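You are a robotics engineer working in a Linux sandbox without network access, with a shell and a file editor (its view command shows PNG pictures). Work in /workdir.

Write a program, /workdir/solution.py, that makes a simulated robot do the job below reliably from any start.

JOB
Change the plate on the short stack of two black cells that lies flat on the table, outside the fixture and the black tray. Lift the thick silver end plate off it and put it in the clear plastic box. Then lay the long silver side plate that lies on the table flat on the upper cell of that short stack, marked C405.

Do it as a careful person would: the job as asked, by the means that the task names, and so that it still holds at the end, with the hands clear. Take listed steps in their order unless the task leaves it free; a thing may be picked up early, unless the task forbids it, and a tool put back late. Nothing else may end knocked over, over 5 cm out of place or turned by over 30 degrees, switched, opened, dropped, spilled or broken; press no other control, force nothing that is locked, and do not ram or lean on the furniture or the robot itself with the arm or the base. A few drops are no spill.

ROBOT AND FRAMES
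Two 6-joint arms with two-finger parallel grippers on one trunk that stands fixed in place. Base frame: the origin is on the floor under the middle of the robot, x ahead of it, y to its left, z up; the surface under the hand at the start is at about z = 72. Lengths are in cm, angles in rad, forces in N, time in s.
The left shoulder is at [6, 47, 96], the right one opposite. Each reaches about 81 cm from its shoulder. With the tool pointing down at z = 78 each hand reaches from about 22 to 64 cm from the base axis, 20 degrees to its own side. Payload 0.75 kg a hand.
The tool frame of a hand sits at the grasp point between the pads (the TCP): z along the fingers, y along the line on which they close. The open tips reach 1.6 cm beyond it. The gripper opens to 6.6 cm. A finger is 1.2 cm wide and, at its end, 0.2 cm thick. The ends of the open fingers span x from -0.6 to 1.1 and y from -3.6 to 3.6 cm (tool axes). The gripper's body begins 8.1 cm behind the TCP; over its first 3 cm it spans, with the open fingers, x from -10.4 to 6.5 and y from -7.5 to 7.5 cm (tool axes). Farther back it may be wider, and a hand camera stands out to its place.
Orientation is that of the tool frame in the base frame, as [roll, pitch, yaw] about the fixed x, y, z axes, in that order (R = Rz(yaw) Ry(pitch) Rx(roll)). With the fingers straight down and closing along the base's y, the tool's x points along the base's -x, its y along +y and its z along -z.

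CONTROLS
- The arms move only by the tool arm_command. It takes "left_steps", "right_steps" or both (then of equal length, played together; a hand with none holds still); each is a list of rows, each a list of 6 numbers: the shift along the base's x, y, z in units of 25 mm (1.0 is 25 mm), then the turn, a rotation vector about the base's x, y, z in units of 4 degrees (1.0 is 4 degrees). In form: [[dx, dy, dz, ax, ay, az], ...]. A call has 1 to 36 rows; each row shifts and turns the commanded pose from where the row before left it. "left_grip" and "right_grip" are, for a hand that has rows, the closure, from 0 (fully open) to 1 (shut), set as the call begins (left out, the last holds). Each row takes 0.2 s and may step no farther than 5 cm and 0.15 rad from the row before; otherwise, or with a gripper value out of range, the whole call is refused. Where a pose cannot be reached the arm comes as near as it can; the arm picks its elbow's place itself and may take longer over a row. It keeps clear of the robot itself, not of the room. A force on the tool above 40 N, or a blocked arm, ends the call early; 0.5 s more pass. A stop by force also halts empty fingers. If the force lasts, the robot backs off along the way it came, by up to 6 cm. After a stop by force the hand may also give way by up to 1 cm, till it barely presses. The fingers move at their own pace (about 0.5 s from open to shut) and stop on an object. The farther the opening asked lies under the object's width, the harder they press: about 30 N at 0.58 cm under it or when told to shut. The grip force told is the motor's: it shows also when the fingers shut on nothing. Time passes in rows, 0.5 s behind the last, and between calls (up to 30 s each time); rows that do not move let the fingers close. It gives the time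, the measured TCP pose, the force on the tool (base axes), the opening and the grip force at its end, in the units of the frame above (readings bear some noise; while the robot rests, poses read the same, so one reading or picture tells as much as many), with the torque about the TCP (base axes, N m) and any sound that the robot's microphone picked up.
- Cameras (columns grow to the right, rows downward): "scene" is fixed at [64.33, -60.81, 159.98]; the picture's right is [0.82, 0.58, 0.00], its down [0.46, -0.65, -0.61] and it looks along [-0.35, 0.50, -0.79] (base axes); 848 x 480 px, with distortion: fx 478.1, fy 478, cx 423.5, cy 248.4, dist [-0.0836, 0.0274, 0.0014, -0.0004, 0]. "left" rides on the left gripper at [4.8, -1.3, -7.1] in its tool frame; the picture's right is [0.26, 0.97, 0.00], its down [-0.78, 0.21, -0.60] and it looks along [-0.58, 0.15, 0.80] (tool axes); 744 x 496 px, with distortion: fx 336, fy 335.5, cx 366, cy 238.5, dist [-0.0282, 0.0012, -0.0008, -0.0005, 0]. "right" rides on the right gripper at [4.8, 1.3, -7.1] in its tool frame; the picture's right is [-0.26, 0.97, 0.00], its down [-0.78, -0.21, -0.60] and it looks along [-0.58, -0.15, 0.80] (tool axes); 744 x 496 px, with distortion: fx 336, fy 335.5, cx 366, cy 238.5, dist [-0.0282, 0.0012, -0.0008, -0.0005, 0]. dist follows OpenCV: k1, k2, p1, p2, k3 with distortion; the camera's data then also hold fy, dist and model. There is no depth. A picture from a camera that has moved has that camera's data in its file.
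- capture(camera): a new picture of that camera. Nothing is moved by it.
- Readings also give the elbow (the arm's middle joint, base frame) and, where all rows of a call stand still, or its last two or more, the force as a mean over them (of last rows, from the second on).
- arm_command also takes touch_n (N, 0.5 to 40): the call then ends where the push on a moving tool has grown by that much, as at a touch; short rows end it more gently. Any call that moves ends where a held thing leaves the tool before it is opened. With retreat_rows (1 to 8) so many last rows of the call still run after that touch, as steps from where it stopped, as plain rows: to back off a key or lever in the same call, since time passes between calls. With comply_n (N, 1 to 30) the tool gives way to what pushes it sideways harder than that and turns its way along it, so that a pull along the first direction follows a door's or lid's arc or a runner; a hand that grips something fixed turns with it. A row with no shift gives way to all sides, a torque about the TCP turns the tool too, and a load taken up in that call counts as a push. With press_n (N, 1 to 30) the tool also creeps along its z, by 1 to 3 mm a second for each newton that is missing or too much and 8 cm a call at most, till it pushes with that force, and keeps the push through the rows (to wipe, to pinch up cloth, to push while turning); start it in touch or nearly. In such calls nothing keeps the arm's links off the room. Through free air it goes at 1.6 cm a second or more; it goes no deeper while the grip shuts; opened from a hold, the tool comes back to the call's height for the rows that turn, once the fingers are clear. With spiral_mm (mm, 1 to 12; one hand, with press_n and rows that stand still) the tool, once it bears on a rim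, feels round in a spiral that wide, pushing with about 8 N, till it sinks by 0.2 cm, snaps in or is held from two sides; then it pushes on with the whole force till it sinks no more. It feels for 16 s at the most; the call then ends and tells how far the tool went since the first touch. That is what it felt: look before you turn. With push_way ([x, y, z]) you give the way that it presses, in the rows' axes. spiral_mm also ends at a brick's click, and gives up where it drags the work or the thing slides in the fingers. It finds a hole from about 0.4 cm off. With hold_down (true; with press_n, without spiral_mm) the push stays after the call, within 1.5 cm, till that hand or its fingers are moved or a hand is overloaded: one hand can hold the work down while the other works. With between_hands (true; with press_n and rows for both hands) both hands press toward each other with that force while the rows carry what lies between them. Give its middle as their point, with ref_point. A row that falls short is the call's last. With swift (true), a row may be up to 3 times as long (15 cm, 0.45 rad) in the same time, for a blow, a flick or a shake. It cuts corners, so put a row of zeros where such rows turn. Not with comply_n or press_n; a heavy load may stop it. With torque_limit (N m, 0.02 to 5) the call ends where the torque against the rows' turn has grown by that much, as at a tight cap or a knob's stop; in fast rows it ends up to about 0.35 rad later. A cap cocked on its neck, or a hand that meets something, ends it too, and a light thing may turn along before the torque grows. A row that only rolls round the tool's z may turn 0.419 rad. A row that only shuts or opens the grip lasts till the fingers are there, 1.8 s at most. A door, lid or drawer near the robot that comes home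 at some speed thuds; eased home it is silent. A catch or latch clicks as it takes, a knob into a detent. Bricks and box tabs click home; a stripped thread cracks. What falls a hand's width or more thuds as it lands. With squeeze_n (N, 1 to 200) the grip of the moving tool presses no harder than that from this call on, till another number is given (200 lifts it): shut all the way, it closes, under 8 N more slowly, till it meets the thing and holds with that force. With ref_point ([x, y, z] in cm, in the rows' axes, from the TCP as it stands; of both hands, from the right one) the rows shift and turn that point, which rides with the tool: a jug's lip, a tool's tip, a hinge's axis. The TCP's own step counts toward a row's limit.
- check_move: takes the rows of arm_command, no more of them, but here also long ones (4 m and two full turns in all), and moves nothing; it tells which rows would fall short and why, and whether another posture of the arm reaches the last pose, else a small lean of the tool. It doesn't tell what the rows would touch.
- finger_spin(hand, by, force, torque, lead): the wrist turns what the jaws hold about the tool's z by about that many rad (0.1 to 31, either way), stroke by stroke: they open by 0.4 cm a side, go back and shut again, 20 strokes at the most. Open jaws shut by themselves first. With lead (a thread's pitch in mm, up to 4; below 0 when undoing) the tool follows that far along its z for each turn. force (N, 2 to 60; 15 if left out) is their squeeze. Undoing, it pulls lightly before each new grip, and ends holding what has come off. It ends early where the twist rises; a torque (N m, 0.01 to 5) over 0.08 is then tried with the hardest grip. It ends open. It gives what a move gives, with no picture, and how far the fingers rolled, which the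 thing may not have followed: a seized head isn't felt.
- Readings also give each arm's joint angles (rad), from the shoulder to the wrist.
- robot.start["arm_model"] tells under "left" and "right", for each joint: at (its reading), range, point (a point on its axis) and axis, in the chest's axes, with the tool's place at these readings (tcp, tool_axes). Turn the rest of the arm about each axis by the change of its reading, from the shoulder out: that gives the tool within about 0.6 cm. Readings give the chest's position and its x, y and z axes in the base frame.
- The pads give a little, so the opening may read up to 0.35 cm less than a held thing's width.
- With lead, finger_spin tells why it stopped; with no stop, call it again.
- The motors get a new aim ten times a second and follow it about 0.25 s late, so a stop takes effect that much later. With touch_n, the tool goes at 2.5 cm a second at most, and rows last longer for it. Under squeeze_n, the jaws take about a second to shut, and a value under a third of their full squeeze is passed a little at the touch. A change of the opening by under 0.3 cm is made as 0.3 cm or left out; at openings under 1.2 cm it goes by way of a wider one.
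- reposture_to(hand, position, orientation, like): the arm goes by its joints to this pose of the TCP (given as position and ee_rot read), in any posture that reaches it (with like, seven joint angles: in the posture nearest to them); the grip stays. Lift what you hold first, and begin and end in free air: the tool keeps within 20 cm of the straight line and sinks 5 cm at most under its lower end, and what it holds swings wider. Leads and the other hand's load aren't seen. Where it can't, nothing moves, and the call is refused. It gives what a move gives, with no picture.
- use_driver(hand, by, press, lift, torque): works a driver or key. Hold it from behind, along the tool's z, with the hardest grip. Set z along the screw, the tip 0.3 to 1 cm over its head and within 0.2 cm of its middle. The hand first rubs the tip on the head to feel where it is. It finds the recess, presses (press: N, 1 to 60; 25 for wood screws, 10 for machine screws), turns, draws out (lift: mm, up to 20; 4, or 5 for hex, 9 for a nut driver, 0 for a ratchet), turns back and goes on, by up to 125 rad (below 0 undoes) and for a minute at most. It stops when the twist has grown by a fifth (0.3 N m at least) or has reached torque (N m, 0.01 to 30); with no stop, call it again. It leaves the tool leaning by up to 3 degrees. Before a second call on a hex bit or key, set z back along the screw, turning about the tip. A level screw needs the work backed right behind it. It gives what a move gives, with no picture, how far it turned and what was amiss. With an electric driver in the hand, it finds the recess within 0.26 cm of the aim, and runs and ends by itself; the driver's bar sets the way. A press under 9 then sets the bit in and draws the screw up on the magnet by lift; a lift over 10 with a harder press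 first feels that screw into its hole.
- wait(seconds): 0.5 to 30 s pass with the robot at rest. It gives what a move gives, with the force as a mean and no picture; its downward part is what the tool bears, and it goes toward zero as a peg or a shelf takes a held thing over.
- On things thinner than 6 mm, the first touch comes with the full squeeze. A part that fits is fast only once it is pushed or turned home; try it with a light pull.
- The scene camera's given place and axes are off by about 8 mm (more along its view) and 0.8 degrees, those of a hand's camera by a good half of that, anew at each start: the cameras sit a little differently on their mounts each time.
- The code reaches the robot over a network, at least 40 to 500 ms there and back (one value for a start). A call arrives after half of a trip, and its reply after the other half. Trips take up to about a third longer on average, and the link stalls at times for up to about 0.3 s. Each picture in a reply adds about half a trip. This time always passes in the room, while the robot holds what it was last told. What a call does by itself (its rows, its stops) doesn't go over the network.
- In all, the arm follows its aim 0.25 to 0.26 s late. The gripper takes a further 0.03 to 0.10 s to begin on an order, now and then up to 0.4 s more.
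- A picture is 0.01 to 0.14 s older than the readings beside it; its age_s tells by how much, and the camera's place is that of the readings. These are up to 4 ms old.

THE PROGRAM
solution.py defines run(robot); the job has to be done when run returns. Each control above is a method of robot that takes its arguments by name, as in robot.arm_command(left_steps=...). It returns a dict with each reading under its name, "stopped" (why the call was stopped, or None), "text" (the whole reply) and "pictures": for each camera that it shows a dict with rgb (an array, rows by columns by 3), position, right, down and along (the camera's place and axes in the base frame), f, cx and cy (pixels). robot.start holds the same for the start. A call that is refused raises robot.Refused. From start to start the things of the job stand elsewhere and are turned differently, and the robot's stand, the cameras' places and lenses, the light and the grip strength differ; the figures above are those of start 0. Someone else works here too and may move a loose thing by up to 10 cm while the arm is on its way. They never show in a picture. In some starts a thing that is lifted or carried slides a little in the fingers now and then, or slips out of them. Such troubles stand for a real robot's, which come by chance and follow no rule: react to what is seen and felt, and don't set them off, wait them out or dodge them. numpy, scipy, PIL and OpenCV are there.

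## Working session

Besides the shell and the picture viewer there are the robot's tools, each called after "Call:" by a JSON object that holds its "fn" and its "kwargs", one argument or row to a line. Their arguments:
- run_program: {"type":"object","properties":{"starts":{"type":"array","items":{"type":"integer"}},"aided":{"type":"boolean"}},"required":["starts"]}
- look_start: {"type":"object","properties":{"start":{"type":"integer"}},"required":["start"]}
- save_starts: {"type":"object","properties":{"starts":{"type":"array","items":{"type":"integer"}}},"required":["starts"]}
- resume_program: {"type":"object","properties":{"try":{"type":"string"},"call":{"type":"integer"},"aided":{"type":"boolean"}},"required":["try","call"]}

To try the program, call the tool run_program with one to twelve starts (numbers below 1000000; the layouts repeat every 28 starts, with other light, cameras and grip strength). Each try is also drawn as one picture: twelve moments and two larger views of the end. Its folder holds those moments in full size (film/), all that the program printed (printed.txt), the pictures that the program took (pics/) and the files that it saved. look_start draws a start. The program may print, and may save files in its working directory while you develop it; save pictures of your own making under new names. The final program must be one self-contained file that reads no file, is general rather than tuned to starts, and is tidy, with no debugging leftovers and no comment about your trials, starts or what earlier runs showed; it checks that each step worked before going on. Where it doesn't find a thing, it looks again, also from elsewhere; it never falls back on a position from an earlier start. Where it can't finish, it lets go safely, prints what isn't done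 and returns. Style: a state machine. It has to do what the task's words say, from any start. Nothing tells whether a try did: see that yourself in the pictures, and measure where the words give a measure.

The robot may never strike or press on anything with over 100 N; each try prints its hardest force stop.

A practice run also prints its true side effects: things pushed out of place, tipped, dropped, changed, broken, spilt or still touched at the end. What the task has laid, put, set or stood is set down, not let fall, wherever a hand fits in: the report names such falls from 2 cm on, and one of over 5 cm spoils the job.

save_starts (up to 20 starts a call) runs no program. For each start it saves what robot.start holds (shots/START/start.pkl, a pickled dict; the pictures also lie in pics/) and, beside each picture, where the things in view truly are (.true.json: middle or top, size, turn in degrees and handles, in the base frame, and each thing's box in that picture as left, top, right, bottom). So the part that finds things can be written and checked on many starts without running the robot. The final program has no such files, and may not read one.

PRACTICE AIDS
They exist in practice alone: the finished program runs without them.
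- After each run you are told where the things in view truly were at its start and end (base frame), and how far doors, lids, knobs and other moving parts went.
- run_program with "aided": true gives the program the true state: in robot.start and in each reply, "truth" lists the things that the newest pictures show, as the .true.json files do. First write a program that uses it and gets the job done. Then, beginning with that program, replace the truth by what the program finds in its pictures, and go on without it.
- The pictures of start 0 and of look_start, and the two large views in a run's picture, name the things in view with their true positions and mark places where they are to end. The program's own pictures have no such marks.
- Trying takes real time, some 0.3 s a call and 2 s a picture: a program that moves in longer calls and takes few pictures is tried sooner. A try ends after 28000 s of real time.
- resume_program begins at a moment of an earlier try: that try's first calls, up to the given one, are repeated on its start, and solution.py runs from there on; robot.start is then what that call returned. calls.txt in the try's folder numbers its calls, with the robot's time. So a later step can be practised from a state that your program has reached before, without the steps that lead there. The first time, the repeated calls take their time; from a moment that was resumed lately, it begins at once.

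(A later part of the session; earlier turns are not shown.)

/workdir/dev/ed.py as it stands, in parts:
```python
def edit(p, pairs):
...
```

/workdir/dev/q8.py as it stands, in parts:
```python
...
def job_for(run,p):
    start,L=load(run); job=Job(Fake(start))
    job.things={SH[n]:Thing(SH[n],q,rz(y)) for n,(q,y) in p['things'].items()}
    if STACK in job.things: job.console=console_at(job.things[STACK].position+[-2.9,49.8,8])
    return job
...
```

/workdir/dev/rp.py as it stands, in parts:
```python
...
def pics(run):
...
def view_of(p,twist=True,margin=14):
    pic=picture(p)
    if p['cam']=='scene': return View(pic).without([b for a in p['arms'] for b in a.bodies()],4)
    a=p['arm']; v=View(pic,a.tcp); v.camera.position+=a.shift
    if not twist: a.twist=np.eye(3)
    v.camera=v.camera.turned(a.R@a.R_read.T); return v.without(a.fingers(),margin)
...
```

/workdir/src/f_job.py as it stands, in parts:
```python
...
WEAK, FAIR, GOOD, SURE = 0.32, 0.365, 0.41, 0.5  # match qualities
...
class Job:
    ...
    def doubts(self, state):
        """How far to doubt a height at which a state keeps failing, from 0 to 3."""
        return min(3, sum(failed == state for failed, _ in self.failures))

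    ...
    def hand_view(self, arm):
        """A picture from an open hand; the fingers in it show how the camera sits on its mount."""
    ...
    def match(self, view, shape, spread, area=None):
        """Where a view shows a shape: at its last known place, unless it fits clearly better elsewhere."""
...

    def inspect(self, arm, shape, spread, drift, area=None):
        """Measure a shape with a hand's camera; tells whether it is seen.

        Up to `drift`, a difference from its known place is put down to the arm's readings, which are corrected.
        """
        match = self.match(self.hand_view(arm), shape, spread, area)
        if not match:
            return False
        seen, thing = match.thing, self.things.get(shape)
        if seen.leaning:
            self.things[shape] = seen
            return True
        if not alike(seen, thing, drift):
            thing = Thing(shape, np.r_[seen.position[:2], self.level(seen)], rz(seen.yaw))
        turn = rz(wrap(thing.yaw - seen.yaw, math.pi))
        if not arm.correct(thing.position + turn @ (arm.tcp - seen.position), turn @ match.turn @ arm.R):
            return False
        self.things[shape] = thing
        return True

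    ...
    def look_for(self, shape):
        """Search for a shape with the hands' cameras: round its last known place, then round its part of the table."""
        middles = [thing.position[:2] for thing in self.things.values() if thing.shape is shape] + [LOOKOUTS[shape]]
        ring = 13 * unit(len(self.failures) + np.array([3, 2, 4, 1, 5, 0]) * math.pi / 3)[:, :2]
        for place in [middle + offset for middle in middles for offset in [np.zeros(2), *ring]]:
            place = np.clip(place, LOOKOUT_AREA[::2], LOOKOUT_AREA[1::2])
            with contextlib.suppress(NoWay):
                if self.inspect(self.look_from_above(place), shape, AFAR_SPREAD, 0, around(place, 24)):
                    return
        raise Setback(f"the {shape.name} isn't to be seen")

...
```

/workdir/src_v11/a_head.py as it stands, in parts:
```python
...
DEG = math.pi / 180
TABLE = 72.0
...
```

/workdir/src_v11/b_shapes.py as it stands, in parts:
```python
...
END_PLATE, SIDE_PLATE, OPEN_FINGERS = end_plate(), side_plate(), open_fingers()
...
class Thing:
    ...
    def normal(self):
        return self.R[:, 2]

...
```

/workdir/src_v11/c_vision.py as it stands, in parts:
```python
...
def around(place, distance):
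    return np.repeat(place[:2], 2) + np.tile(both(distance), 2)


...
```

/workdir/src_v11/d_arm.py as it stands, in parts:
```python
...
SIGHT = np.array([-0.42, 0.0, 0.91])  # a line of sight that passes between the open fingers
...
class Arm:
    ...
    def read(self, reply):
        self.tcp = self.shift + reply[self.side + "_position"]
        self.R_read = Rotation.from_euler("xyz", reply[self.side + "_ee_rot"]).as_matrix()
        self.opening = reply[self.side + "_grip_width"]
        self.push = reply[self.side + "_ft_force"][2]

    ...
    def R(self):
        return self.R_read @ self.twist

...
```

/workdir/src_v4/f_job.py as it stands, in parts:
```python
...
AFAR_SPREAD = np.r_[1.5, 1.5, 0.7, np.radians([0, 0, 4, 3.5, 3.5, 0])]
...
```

```bash
cd /workdir; python3 - <<'E'
exec(open('/workdir/dev/ed.py').read())
edit('src/f_job.py',[
('''    def inspect(self, arm, shape, spread, drift, area=None):
        """Measure a shape with a hand's camera; tells whether it is seen.
''','''    def inspect(self, arm, shape, spread, drift, area=None, least=0):
        """Measure a shape with a hand's camera; tells whether it is seen, with at least a given quality.
'''),
('''        match = self.match(self.hand_view(arm), shape, spread, area)
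        if not match:
''','''        match = self.match(self.hand_view(arm), shape, spread, area)
        if not match or match.quality < least:
'''),
('''        for place in [middle + offset''','''        least = 0 if self.doubts(self.survey) else SURE  # a poorer match will do once a whole search has failed
        for place in [middle + offset'''),
("around(place, 24)):","around(place, 24), least):"),
])
E
awk 'length>120{print FILENAME": "FNR}' src/*.py; ./build.sh
cat > dev/q10.py <<'E'
# leaning parts seen in earlier runs must still be found and held plausible
exec(open('/workdir/dev/q8.py').read().split('runs=')[0])
for run in sorted(r.split('/')[-2] for r in glob.glob('/workdir/runs/03[0-9]_*/diag.txt') if 'LEAN' in open(r).read())[int(sys.argv[1])::2]:
    P=pics(run); D=[l for l in open(f'/workdir/runs/{run}/diag.txt') if 'LEAN' in l and l.lstrip().startswith('#')]
    for l in D[:5]:
        p=P[int(l.split()[0][1:])-1]
        if p['state']=='hover': continue
        shape=END_PLATE if 'end plate' in l else SIDE_PLATE; job=job_for(run,p); job.things.pop(shape,None); v=view_of(p)
        s=p['arm'].R@SIGHT; place=v.camera.position+s*(TABLE-v.camera.position[2])/s[2]; t=time.time()
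        m=job.match(v,shape,AFAR_SPREAD,around(place,24))
        print(run,l.strip()[:78],'| now',m and 'q%.2f %s lean %.0f'%(m.quality,(m.thing.position-p['T'][shape].position).round(1) if shape in p['T'] else '?',math.acos(min(1,m.thing.normal[2]))/DEG),'%.0fs'%(time.time()-t),flush=True)
E
(OMP_NUM_THREADS=1 timeout 560 python3 dev/q10.py 0 > dev/q8a.txt 2>&1 &  OMP_NUM_THREADS=1 timeout 560 python3 dev/q10.py 1 > dev/q8b.txt 2>&1; wait); cat dev/q8a.txt dev/q8b.txt
```

```text
1614 solution.py
032_start40 #13 end plate q0.54 s0.66 err [ 0.9 -0.7  4.7] -0 LEAN 31 true tilt 31 | now None 9s
032_start40 #15 end plate q0.55 s0.95 err [ 0.2 -1.   4.9] -0 LEAN 30 true tilt 31 | now q0.56 [ 0.2 -1.   4.7] lean 29 9s
036_start55 #2 end plate q0.59 s0.83 err [-0.9 -0.5  4.4] 6 LEAN 24 true tilt 25 | now None 11s
036_start55 #4 end plate q0.62 s1.00 err [-0.6 -0.8  4.2] 5 LEAN 25 true tilt 25 | now q0.45 [-1.1 -0.4 -4.1] lean 20 9s
038_start55 #4 end plate q0.53 s0.51 err [-0.5 -0.2  5.5] -4 LEAN 42 true tilt 50 | now q0.47 [-2.6  2.6 -0.1] lean 0 11s
038_start55 #6 end plate q0.61 s0.84 err [-0.3 -0.6  4.4] 3 LEAN 48 true tilt 50 | now q0.58 [-0.1 -0.8  3.9] lean 48 9s
038_start55 #8 end plate q0.59 s0.93 err [-0.5 -0.5  4.6] 2 LEAN 50 true tilt 50 | now q0.55 [-0.6 -0.2  3.5] lean 33 8s
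038_start55 #10 end plate q0.57 s1.00 err [-0.3 -0.5  4.5] 2 LEAN 49 true tilt 50 | now q0.55 [-0.6 -0.1  3.5] lean 32 9s
038_start55 #12 end plate q0.54 s1.00 err [-0.9 -0.4  4.3] 3 LEAN 50 true tilt 50 | now q0.55 [-0.8 -0.4  3.9] lean 50 9s
035_start55 #26 end plate q0.44 s0.84 err [ 2.1 -3.   1.9] 4 LEAN 44 true tilt 25 | now q0.54 [0.4 0.  3.8] lean 26 9s
035_start55 #29 end plate q0.50 s0.55 err [ 4.2 -5.9  3. ] -1 LEAN 51 true tilt 25 | now None 9s
035_start55 #35 end plate q0.43 s1.00 err [ 2.  -6.1 -0.4] 0 LEAN 54 true tilt 25 | now None 9s
035_start55 #41 end plate q0.45 s0.41 err [ 4.1 -6.3  3.3] -3 LEAN 54 true tilt 25 | now None 9s
035_start55 #49 end plate q0.47 s0.40 err [ 4.  -4.8  4. ] -1 LEAN 49 true tilt 25 | now None 9s
037_start55 #4 end plate q0.58 s0.50 err [ 0.1 -1.2  4.5] 4 LEAN 49 true tilt 50 | now q0.47 [-2.7  3.  -0.3] lean 0 11s
037_start55 #6 end plate q0.59 s0.93 err [-0.4 -0.5  4.5] 2 LEAN 50 true tilt 50 | now q0.55 [-0.6 -0.3  3.2] lean 30 8s
037_start55 #8 end plate q0.54 s1.00 err [-0.9 -0.4  4.3] 3 LEAN 50 true tilt 50 | now q0.54 [-0.8 -0.4  3.9] lean 50 9s
037_start55 #10 end plate q0.58 s1.00 err [-0.4 -0.4  4.6] 2 LEAN 50 true tilt 50 | now q0.53 [-0.6 -0.1  3.5] lean 31 8s
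037_start55 #12 end plate q0.53 s1.00 err [-0.9 -0.4  4.3] 3 LEAN 50 true tilt 50 | now q0.54 [-0.8 -0.4  4. ] lean 50 8s
```

```bash
cd /workdir; ls; wc -l src/*; cat build.sh; cat dev/q10.py
```

```text
build.sh
crop.py
dev
mont.py
pics
runs
shots
solution.py
src
src_v1
src_v10
src_v11
src_v2
src_v3
src_v4
src_v5
src_v6
src_v7
src_v8
src_v9
start0
tab.py
tmp_a.png
view
   73 src/a_head.py
  135 src/b_shapes.py
  268 src/c_vision.py
  219 src/d_arm.py
  294 src/e_plan.py
  543 src/f_job.py
 1532 total
#!/bin/sh
cd /workdir
if [ "$1" = final ]; then cat src/*.py > solution.py; else cat src/*.py dev/diag.py > solution.py; fi
python3 -c "import solution" && wc -l solution.py
# leaning parts seen in earlier runs must still be found and held plausible
exec(open('/workdir/dev/q8.py').read().split('runs=')[0])
for run in sorted(r.split('/')[-2] for r in glob.glob('/workdir/runs/03[0-9]_*/diag.txt') if 'LEAN' in open(r).read())[int(sys.argv[1])::2]:
    P=pics(run); D=[l for l in open(f'/workdir/runs/{run}/diag.txt') if 'LEAN' in l and l.lstrip().startswith('#')]
    for l in D[:5]:
        p=P[int(l.split()[0][1:])-1]
        if p['state']=='hover': continue
        shape=END_PLATE if 'end plate' in l else SIDE_PLATE; job=job_for(run,p); job.things.pop(shape,None); v=view_of(p)
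        s=p['arm'].R@SIGHT; place=v.camera.position+s*(TABLE-v.camera.position[2])/s[2]; t=time.time()
        m=job.match(v,shape,AFAR_SPREAD,around(place,24))
        print(run,l.strip()[:78],'| now',m and 'q%.2f %s lean %.0f'%(m.quality,(m.thing.position-p['T'][shape].position).round(1) if shape in p['T'] else '?',math.acos(min(1,m.thing.normal[2]))/DEG),'%.0fs'%(time.time()-t),flush=True)
```

```bash
cd /workdir; cat src/a_head.py src/b_shapes.py
```

```text
"""Change the plate on the short stack of cells.

The end plate is pinched by a rib and set down in the clear box; the side plate is then pinched by a
flange and laid on the upper cell. Parts are found by fitting their edges to the pictures, and each
move is planned against what was seen. Lengths are in cm, angles in rad, all in the base frame.

A hand's pose is [x, y, z, heading, lean, roll]: the place of the fingertips, the way they point seen
from above, how far they lean that way from straight down, and their sideways tilt.
"""
import contextlib
import copy
import functools
import itertools
import math
from collections import Counter, namedtuple

import cv2
import numpy as np
from scipy.spatial.transform import Rotation

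DEG = math.pi / 180
TABLE = 72.0
UP = np.array([0, 0, 1.0])


class Setback(Exception):
    """A step didn't work; the job goes on from a fresh look."""


class NoWay(Setback):
    """No clear way was found for a hand; it hasn't moved."""


# ---------------------------------------------------------------- geometry

def rot(vector):
    return cv2.Rodrigues(np.array(vector, float))[0]


def rz(angle):
    return rot([0, 0, angle])


def wrap(angle, period=2 * math.pi):
    return (angle + period / 2) % period - period / 2


def unit(angle):
    """Level unit vectors at these angles from the base's x."""
    return np.stack([np.cos(angle), np.sin(angle), np.zeros_like(angle)], -1)


def turned(points, angle):
    """Points turned about the vertical."""
    x, y, z, c, s = np.broadcast_arrays(points[..., 0], points[..., 1], points[..., 2], np.cos(angle), np.sin(angle))
    return np.stack([c * x - s * y, s * x + c * y, z], -1)


def dot(a, b):
    return np.einsum("...i,...i", a, b)


def length(vectors):
    return np.sqrt(dot(vectors, vectors))


def grid(*axes):
    return np.array(list(itertools.product(*axes)), float)


def raised(pose, height, up=UP):
    return pose + np.r_[height * up, 0, 0, 0]

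# ---------------------------------------------------------------- shapes

def line(a, b, step):
    """Samples (point, tangent) of a straight edge."""
    a, span = np.array(a, float), np.subtract(b, a)
    n = max(1, round(length(span) / step))
    return [np.r_[a + span * (i + 0.5) / n, span / length(span)] for i in range(n)]


def arc(centre, radius, first, last, n):
    angles = first + (last - first) * (np.arange(n) + 0.5) / n
    return list(np.c_[centre + radius * unit(angles), unit(angles + math.pi / 2)])


def rectangle(xs, ys, z, step):
    return ([e for y in ys for e in line([xs[0], y, z], [xs[1], y, z], step)]
            + [e for x in xs for e in line([x, ys[0], z], [x, ys[1], z], step)])


def cuboid(xs, ys, zs, step):
    """The twelve edges of a block or a pocket; the upper ones count most."""
    return (rectangle(xs, ys, zs[1], step) + rectangle(xs, ys, zs[0], 1.6 * step)
            + [e for x, y in grid(xs, ys) for e in line([x, y, zs[0]], [x, y, zs[1]], 1.6 * step)])


def rounded(x, y, z, radius, step):
    edges = [e for s in (1, -1) for e in line([radius - x, s * y, z], [x - radius, s * y, z], step)
             + line([s * x, radius - y, z], [s * x, y - radius, z], step)]
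    for k, (sx, sy) in enumerate([(1, 1), (-1, 1), (-1, -1), (1, -1)]):
        edges += arc([sx * (x - radius), sy * (y - radius), z], radius, k * math.pi / 2, (k + 1) * math.pi / 2, 5)
    return edges


def both(half):
    return -half, half


class Shape:
    """A part's size, edges and solid blocks; the origin is the middle of its underside, x its long axis."""

    def __init__(self, name, size, edges, blocks):
        self.name, self.size = name, np.array(size)
        self.points, self.tangents = np.split(np.array(edges), 2, axis=1)
        self.blocks = np.reshape(blocks, (-1, 3, 2)) + [0.02, -0.02]
        self.corners = grid(both(0.5), both(0.5), (0, 1)) * size

    def seen_from(self, eye):
        """The edges (points, tangents) that the part itself doesn't hide from an eye."""
        rays = (eye - self.points)[:, None, :, None] + 1e-9
        crossings = np.sort((self.blocks - self.points[:, None, :, None]) / rays, -1)
        hidden = (crossings[..., 1].min(-1) > np.maximum(crossings[..., 0].max(-1), 0)).any(1)
        return self.points[~hidden], self.tangents[~hidden]


def end_plate(width=5.85, inner=5.28, rib=0.3, cross=(2.41, 2.8), bar=7.5, end=9.05, floor=0.52):
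    """A thick plate with six pockets between a rim, a middle rib and two cross ribs."""
    edges = cuboid(both(end), both(width), (0, 2), 0.8)
    for xs in ((-bar, -cross[1]), both(cross[0]), (cross[1], bar)):
        edges += [e for ys in ((-inner, -rib), (rib, inner)) for e in cuboid(xs, ys, (floor, 2), 1.2)]
    blocks = [(both(end), both(width), (0, floor))]
    blocks += [(both(end), ys, (0, 2)) for ys in ((-width, -inner), both(rib), (inner, width))]
    blocks += [(xs, both(width), (0, 2)) for xs in ((-end, -bar), (-cross[1], -cross[0]), cross, (bar, end))]
    return Shape("end plate", (18.2, 11.8, 2.0), edges, blocks)


def side_plate(end=14.5, inner=5.24, width=5.4, sheet=0.15, top=1.6, far=12.6, near=4.55, row=3.0, hole=0.47):
    """A sheet with eight holes and two upturned flanges."""
    edges = [e for y, z in grid(both(1), (sheet, top)) for e in line([-end, y * inner, z], [end, y * inner, z], 1.3)]
    edges += [e for y, z in grid(both(1), (0, top)) for e in line([-end, y * width, z], [end, y * width, z], 1.3)]
    edges += [e for x in both(end) for e in line([x, -inner, sheet], [x, inner, sheet], 0.5)]
    for x, y in grid(both(far) + both(near), both(row)):
        edges += arc([x, y, sheet], hole, 0, 2 * math.pi, 10)
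    blocks = [(both(end), both(width), (0, sheet))]
    blocks += [(both(end), ys, (0, top)) for ys in ((-width, -inner), (inner, width))]
    return Shape("side plate", (29.0, 10.8, 1.6), edges, blocks)


def open_fingers():
    """The outlines of the open fingers and of their cut-outs, in the tool frame."""
    heel, notch = (-0.07, 3.34, 1.59), (0.27, 3.56, -0.14)
    lines = [((0.92, 3.58, 1.62), (1.72, 5.54, -2.6), 0.15), ((1.0, 3.34, 1.6), heel, 0.06),
             (heel, (-1.86, 3.85, -3.2), 0.15), (notch, (-0.85, 3.87, -3.2), 0.25), (notch, (0.56, 3.82, -2.0), 0.25)]
    edges = np.array([e for a, b, step in lines for e in line(a, b, step)])
    return Shape("fingers", (0, 0, 0), np.r_[edges, edges * np.tile([1, -1, 1], 2)], [])


END_PLATE, SIDE_PLATE, OPEN_FINGERS = end_plate(), side_plate(), open_fingers()
STACK = Shape("stack", (18.2, 11.8, 9.0), cuboid(both(9.1), both(5.9), (0, 9), 0.55)
              + rectangle(both(9.1), both(5.9), 4.5, 2.0), [both(9.1), both(5.9), (0, 9)])
BOX = Shape("box", (32.1, 24.1, 16.2), rounded(15.97, 11.97, 15.7, 5.0, 1.0) + rounded(14.78, 10.78, 16.1, 3.9, 1.0)
            + rounded(13.2, 9.2, 0.5, 3.4, 1.2), [])


class Thing:
    """A shape at a pose in the base frame."""

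    def __init__(self, shape, position, R):
        self.shape, self.position, self.R = shape, np.array(position, float), R

    @property
    def yaw(self):
        return math.atan2(self.R[1, 0], self.R[0, 0])

    @property
    def normal(self):
        return self.R[:, 2]

    @property
    def leaning(self):
        return self.normal[2] < math.cos(12 * DEG)

    @property
    def spot(self):
        return np.r_[self.position, self.yaw]

    @property
    def middle(self):
        return self.world([0, 0, self.shape.size[2] / 2])

    @property
    def foot(self):
        """The height of its lowest corner."""
        return self.world(self.shape.corners)[:, 2].min()

    def facing(self, eye):
        """How squarely its top faces an eye: 1 from straight above, 0 edge on."""
        return self.normal @ (eye - self.position) / length(eye - self.position)

    def world(self, local):
        return np.asarray(local) @ self.R.T + self.position

    def local(self, world):
        return (np.asarray(world) - self.position) @ self.R
```

```bash
cd /workdir; cat src/c_vision.py
```

```text
# ---------------------------------------------------------------- vision

FINE_SCALES = [(1.2, 1), (0.7, 1)]  # blur in pixels, and the stride through a shape's edge samples
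CHANCE = 0.15  # the quality of a match with nothing in particular
DOUBT = 0.004  # how strongly a fit is drawn to its guess

# How far a fit may stray from its guess: the thing's shift and turn, then the camera's turn.
SCENE_SPREAD = np.r_[1, 1, 1, np.radians([0, 0, 2, 0, 0, 0])]
AFAR_SPREAD = np.r_[1.5, 1.5, 0.7, np.radians([0, 0, 4, 3.5, 3.5, 0])]
CLOSE_SPREAD = np.r_[0.7, 0.7, 0.5, np.radians([0, 0, 2, 1.5, 1.5, 0])]
CARRIED_SPREAD = np.r_[0.6, 0.6, 0.5, np.radians([2.5, 2.5, 1.5, 0, 0, 0])]
LEANING_SPREAD = np.r_[1, 1, 1, np.radians([5, 5, 3, 0, 0, 0])]
MOUNT_SPREAD = np.r_[0.55, 0.55, 0.55, np.radians([0.3, 0.3, 0.3, 0, 0, 0])]


class Camera:
    """A camera's lens and pose; `pivot` is the point about which its pose may be turned wrongly."""

    def __init__(self, lens, position, R, pivot):
        self.lens, self.position, self.R, self.pivot = lens, position, R, pivot

    def turned(self, turn):
        return Camera(self.lens, self.pivot + turn @ (self.position - self.pivot), self.R @ turn.T, self.pivot)

    def project(self, points):
        return self.pixels((points - self.position) @ self.R.T)

    def plane(self, xs, ys, z):
        """Where the points of a level grid lie in the picture."""
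        return np.float32(self.project(np.stack(np.broadcast_arrays(xs[None, :], ys[:, None], z), -1)))

    def pixels(self, q):
        """Where points given in the camera's own axes lie in its picture."""
        fx, fy, cx, cy, k1, k2, p1, p2, k3 = self.lens
        depth = np.maximum(q[..., 2], 0.3)
        x, y = np.clip(q[..., 0] / depth, -1.5, 1.5), np.clip(q[..., 1] / depth, -1.2, 1.2)
        r2 = x * x + y * y
        gain = 1 + r2 * (k1 + r2 * (k2 + r2 * k3)) + 2 * (p1 * y + p2 * x)
        return np.stack([fx * (x * gain + p2 * r2) + cx, fy * (y * gain + p1 * r2) + cy], -1)


def blur(image, sigma):
    return cv2.GaussianBlur(image, (0, 0), sigma)


def edge_field(image, free):
    """Edge direction (as a doubled angle) times a contrast-free strength, per pixel."""
    smooth = blur(image, 0.8)
    gx, gy = cv2.Sobel(smooth, cv2.CV_32F, 1, 0), cv2.Sobel(smooth, cv2.CV_32F, 0, 1)
    xx, yy, xy = (gx * gx).sum(2), (gy * gy).sum(2), (gx * gy).sum(2)
    energy = xx + yy
    noise = np.percentile(energy[free], 30) if free.any() else 0.0
    field = np.dstack([xx - yy, 2 * xy]) / (0.5 * energy + blur(energy, 2.0) + 6 * noise + 4)[..., None]
    return (field * free[..., None]).astype(np.float32)


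class View:
    """One picture, with the parts of it that are hidden."""

    def __init__(self, picture, pivot=None):
        position = np.array(picture["position"], float)
        lens = [float(a) for a in (picture["f"], picture.get("fy", picture["f"]), picture["cx"], picture["cy"],
                                   *picture.get("dist", [0] * 5))]
        R = Rotation.from_matrix([picture["right"], picture["down"], picture["along"]]).as_matrix()
        self.camera = Camera(lens, position, R, position if pivot is None else pivot)
        self.rgb = picture["rgb"]
        self.image = np.float32(self.rgb) @ np.float32([[0.33, 0.25], [0.34, 0.0], [0.33, -0.25]])  # grey and hue
        self.free = np.zeros(self.rgb.shape[:2], np.uint8)
        self.free[3:-3, 3:-3] = 1
        self.fields = {}
        self.scales = [(2, 2)] + FINE_SCALES if pivot is None else [(6, 3), (3.5, 2), (2, 1)] + FINE_SCALES

    def shows(self, pixels):
        return cv2.remap(self.free, pixels, None, cv2.INTER_NEAREST)[0]

    def field(self, sigma):
        """The edge field, blurred so that a lone edge keeps its strength."""
        if not self.fields:
            self.fields[0] = edge_field(self.image, self.free > 0)
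        if sigma not in self.fields:
            self.fields[sigma] = blur(self.fields[0], sigma) * math.sqrt(sigma + 0.3)
        return self.fields[sigma]

    def without(self, bodies, margin=3):
        """A copy in which whatever lies behind the given convex bodies is hidden."""
        view = copy.copy(self)
        view.free, view.fields = self.free.copy(), {}
        for body in bodies:
            hull = cv2.convexHull(np.clip(self.camera.project(body), -9000, 9000).astype(np.int32))
            cv2.fillConvexPoly(view.free, hull, 0)
            cv2.polylines(view.free, [hull], True, 0, 2 * margin)
        return view

    def flat_field(self, camera, xs, ys, z):
        """The edge field of the picture laid out on a level plane."""
        pixels = camera.plane(xs, ys, z)
        free = cv2.remap(self.free, pixels, None, cv2.INTER_NEAREST) > 0
        return edge_field(cv2.remap(self.image, pixels, None, cv2.INTER_LINEAR), free)


def seen_edges(thing, camera):
    return thing.shape.seen_from(thing.local(camera.position))


def level_lies(shape, z):
    return [Thing(shape, z * UP, rz(yaw)) for yaw in np.arange(0, 180, 3) * DEG]


def leaning_lies(shape, z):
    """A shape tilted and turned in all ways, with its lowest corner at a height."""
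    steps = np.arange(-60, 61, 12) * DEG
    tilts = [rot(tilt) for tilt in grid(steps, steps, [0]) if 0.1 < length(tilt) < 1.1]
    return [Thing(shape, (z - (shape.corners @ tilt[2]).min()) * UP, rz(yaw) @ tilt)
            for tilt in tilts for yaw in np.arange(0, 180, 5) * DEG]


def sweep(view, camera, lies, area, count):
    """The best few places in an area (x0, x1, y0, y1) for a thing in one of these lies, with their scores."""
    cell, shape = 0.5, lies[0].shape
    pad = math.ceil(length(shape.size) / 2 / cell) + 2
    nx, ny = round((area[1] - area[0]) / cell) + 1, round((area[3] - area[2]) / cell) + 1
    xs = area[0] + (np.arange(2 * (nx + 2 * pad)) / 2 - pad) * cell
    ys = area[2] + (np.arange(2 * (ny + 2 * pad)) / 2 - pad) * cell

    @functools.cache
    def layer(height):
        return blur(view.flat_field(camera, xs, ys, 0.75 * height), 1.3)[::2, ::2]

    @functools.cache
    def response(height, angle):
        return layer(height) @ np.float32([-math.cos(angle * math.pi / 12), -math.sin(angle * math.pi / 12)])

    scores = np.zeros((len(lies), ny, nx), np.float32)
    for lie, score in zip(lies, scores):
        ray = middle_of(area) + lie.position - camera.position
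        points, tangents = shape.seen_from(-ray @ lie.R)
        points, tangents = lie.world(points[tangents[:, 2] == 0]), tangents[tangents[:, 2] == 0] @ lie.R.T
        ways = tangents - ray * tangents[:, 2:] / ray[2]
        angles = np.round(np.arctan2(ways[:, 1], ways[:, 0]) * 24 / math.pi) % 24
        samples = np.c_[points[:, :2] / cell + pad, points[:, 2] / 0.75, angles].round().astype(int)
        for i, j, height, angle in samples.tolist():
            score += response(height, angle)[j:j + ny, i:i + nx]
        score /= max(len(points), 1)
    axes, found = np.array([lie.R[:, 0] for lie in lies]), []
    for _ in range(count):
        k, j, i = np.unravel_index(scores.argmax(), scores.shape)
        position = lies[k].position + [area[0] + i * cell, area[2] + j * cell, 0]
        found.append((scores[k, j, i], Thing(shape, position, lies[k].R)))
        scores[abs(axes @ axes[k]) > math.cos(20 * DEG), max(0, j - 3):j + 4, max(0, i - 3):i + 4] = -1
    return found


class Match(namedtuple("Match", "thing turn quality share")):
    """A fitted thing, the camera's turn, how well the edges in view agree, and the share of them that is in view."""

    @property
    def evidence(self):
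        return (self.quality - CHANCE) * self.share


class Matcher:
    """Fits a thing's pose and the camera's turn to the edges of one picture, from many starts at once.

    The nine unknowns are the thing's shift and turn from a guess and the camera's turn, all in base axes.
    """

    def __init__(self, view, guess, spread):
        self.view, self.guess, self.spread = view, guess, np.maximum(spread, 1e-4)

    def project(self, x, points):
        camera, guess = self.view.camera, self.guess
        look = camera.R @ Rotation.from_rotvec(-x[:, 6:]).as_matrix()
        R = look @ Rotation.from_rotvec(x[:, 3:6]).as_matrix() @ guess.R
        origin = np.einsum("nij,nj->ni", look, guess.position + x[:, :3] - camera.pivot)
        origin += camera.R @ (camera.pivot - camera.position)
        return camera.pixels(np.float32(points) @ np.float32(R.swapaxes(1, 2)) + np.float32(origin[:, None]))

    def solution(self, x):
        return Thing(self.guess.shape, self.guess.position + x[:3], rot(x[3:6]) @ self.guess.R), rot(x[6:])

    def climb(self, x, sigma, stride):
        """Move each row of x uphill on the edge field blurred by sigma; gives the rows, best first, and its rating."""
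        thing, turn = self.solution(x[0])
        points, tangents = (a[::stride] for a in seen_edges(thing, self.view.camera.turned(turn)))
        way = self.project(x, points + 0.1 * tangents) - self.project(x, points)
        normal = way[..., ::-1] * np.float32([1, -1]) / (length(way)[..., None] + 1e-9)
        doubled = np.stack([normal[..., 0] ** 2 - normal[..., 1] ** 2, 2 * normal[..., 0] * normal[..., 1]], -1)
        nudged = self.project(x[0] + np.r_[np.zeros((1, 9)), np.eye(9) * 2e-3], points)
        slopes = dot(nudged[1:] - nudged[0], normal[0]) / 2e-3 * self.view.shows(nudged[:1])
        field, width = self.view.field(sigma), math.hypot(sigma, 0.9)
        count = max(self.view.shows(nudged[:1]).sum(), 0.4 * len(points))

        def response(pixels):
            return dot(cv2.remap(field, pixels, None, cv2.INTER_LINEAR), doubled)

        pull = DOUBT / self.spread ** 2
        stiffness = 0.3 * slopes @ slopes.T / count / width ** 2 + np.diag(pull + 0.05 / self.spread ** 2)
        give = np.linalg.inv(stiffness)
        for _ in range(5):
            pixels = self.project(x, points)
            uphill = (response(pixels + width * normal) - response(pixels - width * normal)) / width
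            x = x + (uphill @ slopes.T / count - pull * x) @ give
        scores = response(self.project(x, points)).sum(1) / count
        order = np.argsort(0.5 * x ** 2 @ pull - scores)
        return x[order], scores[order[0]], count / len(points)

    def best(self, starts, tilt=(0, 0, 0)):
        """Thin out random starts from coarse to fine, then twice more round the winner."""
        random = np.random.default_rng(0)
        x = np.r_[np.zeros(6), tilt][None]
        for scales, share in ((self.view.scales, 1.0), (FINE_SCALES, 0.4), (FINE_SCALES[1:], 0.25)):
            x = np.r_[x[:1], x[0] + random.normal(size=(int(starts * share), 9)) * self.spread * share]
            for sigma, stride in scales:
                x, *rating = self.climb(x, sigma, stride)
                x = x[:max(len(x) // 6, 10)]
        return Match(*self.solution(x[0]), *rating)


def search(view, shape, regions, spread):
    """Matches of a shape that lies level in one of the regions (area, height), turned any way."""
    tilts = grid((-1, 0, 1), (-1, 0, 1), [0]) * spread[6:] if spread[6] else np.zeros((1, 3))
    count = 1 if spread[6] else 8
    found = [(score, thing, tilt, area) for tilt in tilts for area, z in regions
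             for score, thing in sweep(view, view.camera.turned(rot(tilt)), level_lies(shape, z), area, count)
             if thing.facing(view.camera.position) > 0.3]
    found.sort(key=lambda guess: -guess[0])
    matches = [(Matcher(view, thing, spread).best(400, tilt), area) for _, thing, tilt, area in found[:8]]
    return [match for match, area in matches if within(match.thing.position, area + np.tile(both(0.7), 2))]


def search_leaning(view, shape, area, z):
    """Matches of a shape that stands at a height in an area and leans on something; none is seen edge on."""
    eye = view.camera.position
    lies = [lie for lie in leaning_lies(shape, z) if lie.facing(eye - middle_of(area)) > 0.55]
    guesses = [thing for _, thing in sweep(view, view.camera, lies, area, 40) if thing.facing(eye) > 0.55]
    matches = [Matcher(view, thing, LEANING_SPREAD).best(600) for thing in guesses[:12]]
    return [match for match in matches if match.thing.leaning and match.thing.facing(eye) > 0.55]


def middle_of(area):
    return np.array([area[0] + area[1], area[2] + area[3], 0]) / 2


def around(place, distance):
    return np.repeat(place[:2], 2) + np.tile(both(distance), 2)


def overlap(area, other):
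    return np.where([True, False] * 2, np.maximum(area, other), np.minimum(area, other))


def within(place, area):
    return area[0] <= place[0] <= area[1] and area[2] <= place[1] <= area[3]


def red_button(view, area, z):
    """Where a round red button lies in an area, if one is seen there."""
    cell = 0.25
    xs, ys = np.arange(area[0], area[1], cell), np.arange(area[2], area[3], cell)
    r, g, b = cv2.remap(view.rgb, view.camera.plane(xs, ys, z), None, cv2.INTER_LINEAR).astype(float).transpose(2, 0, 1)
    red = (r > 1.5 * np.maximum(g, b) + 10) & (abs(g - b) < 0.25 * r)
    _, _, stats, centres = cv2.connectedComponentsWithStats(red.astype(np.uint8))
    for (_, _, width, height, count), (i, j) in sorted(zip(stats[1:], centres[1:]), key=lambda blob: -blob[0][4]):
        if 4 < count * cell ** 2 < 30 and max(width, height) * cell < 8:
            return np.array([area[0] + i * cell, area[2] + j * cell, z])
    return None
```

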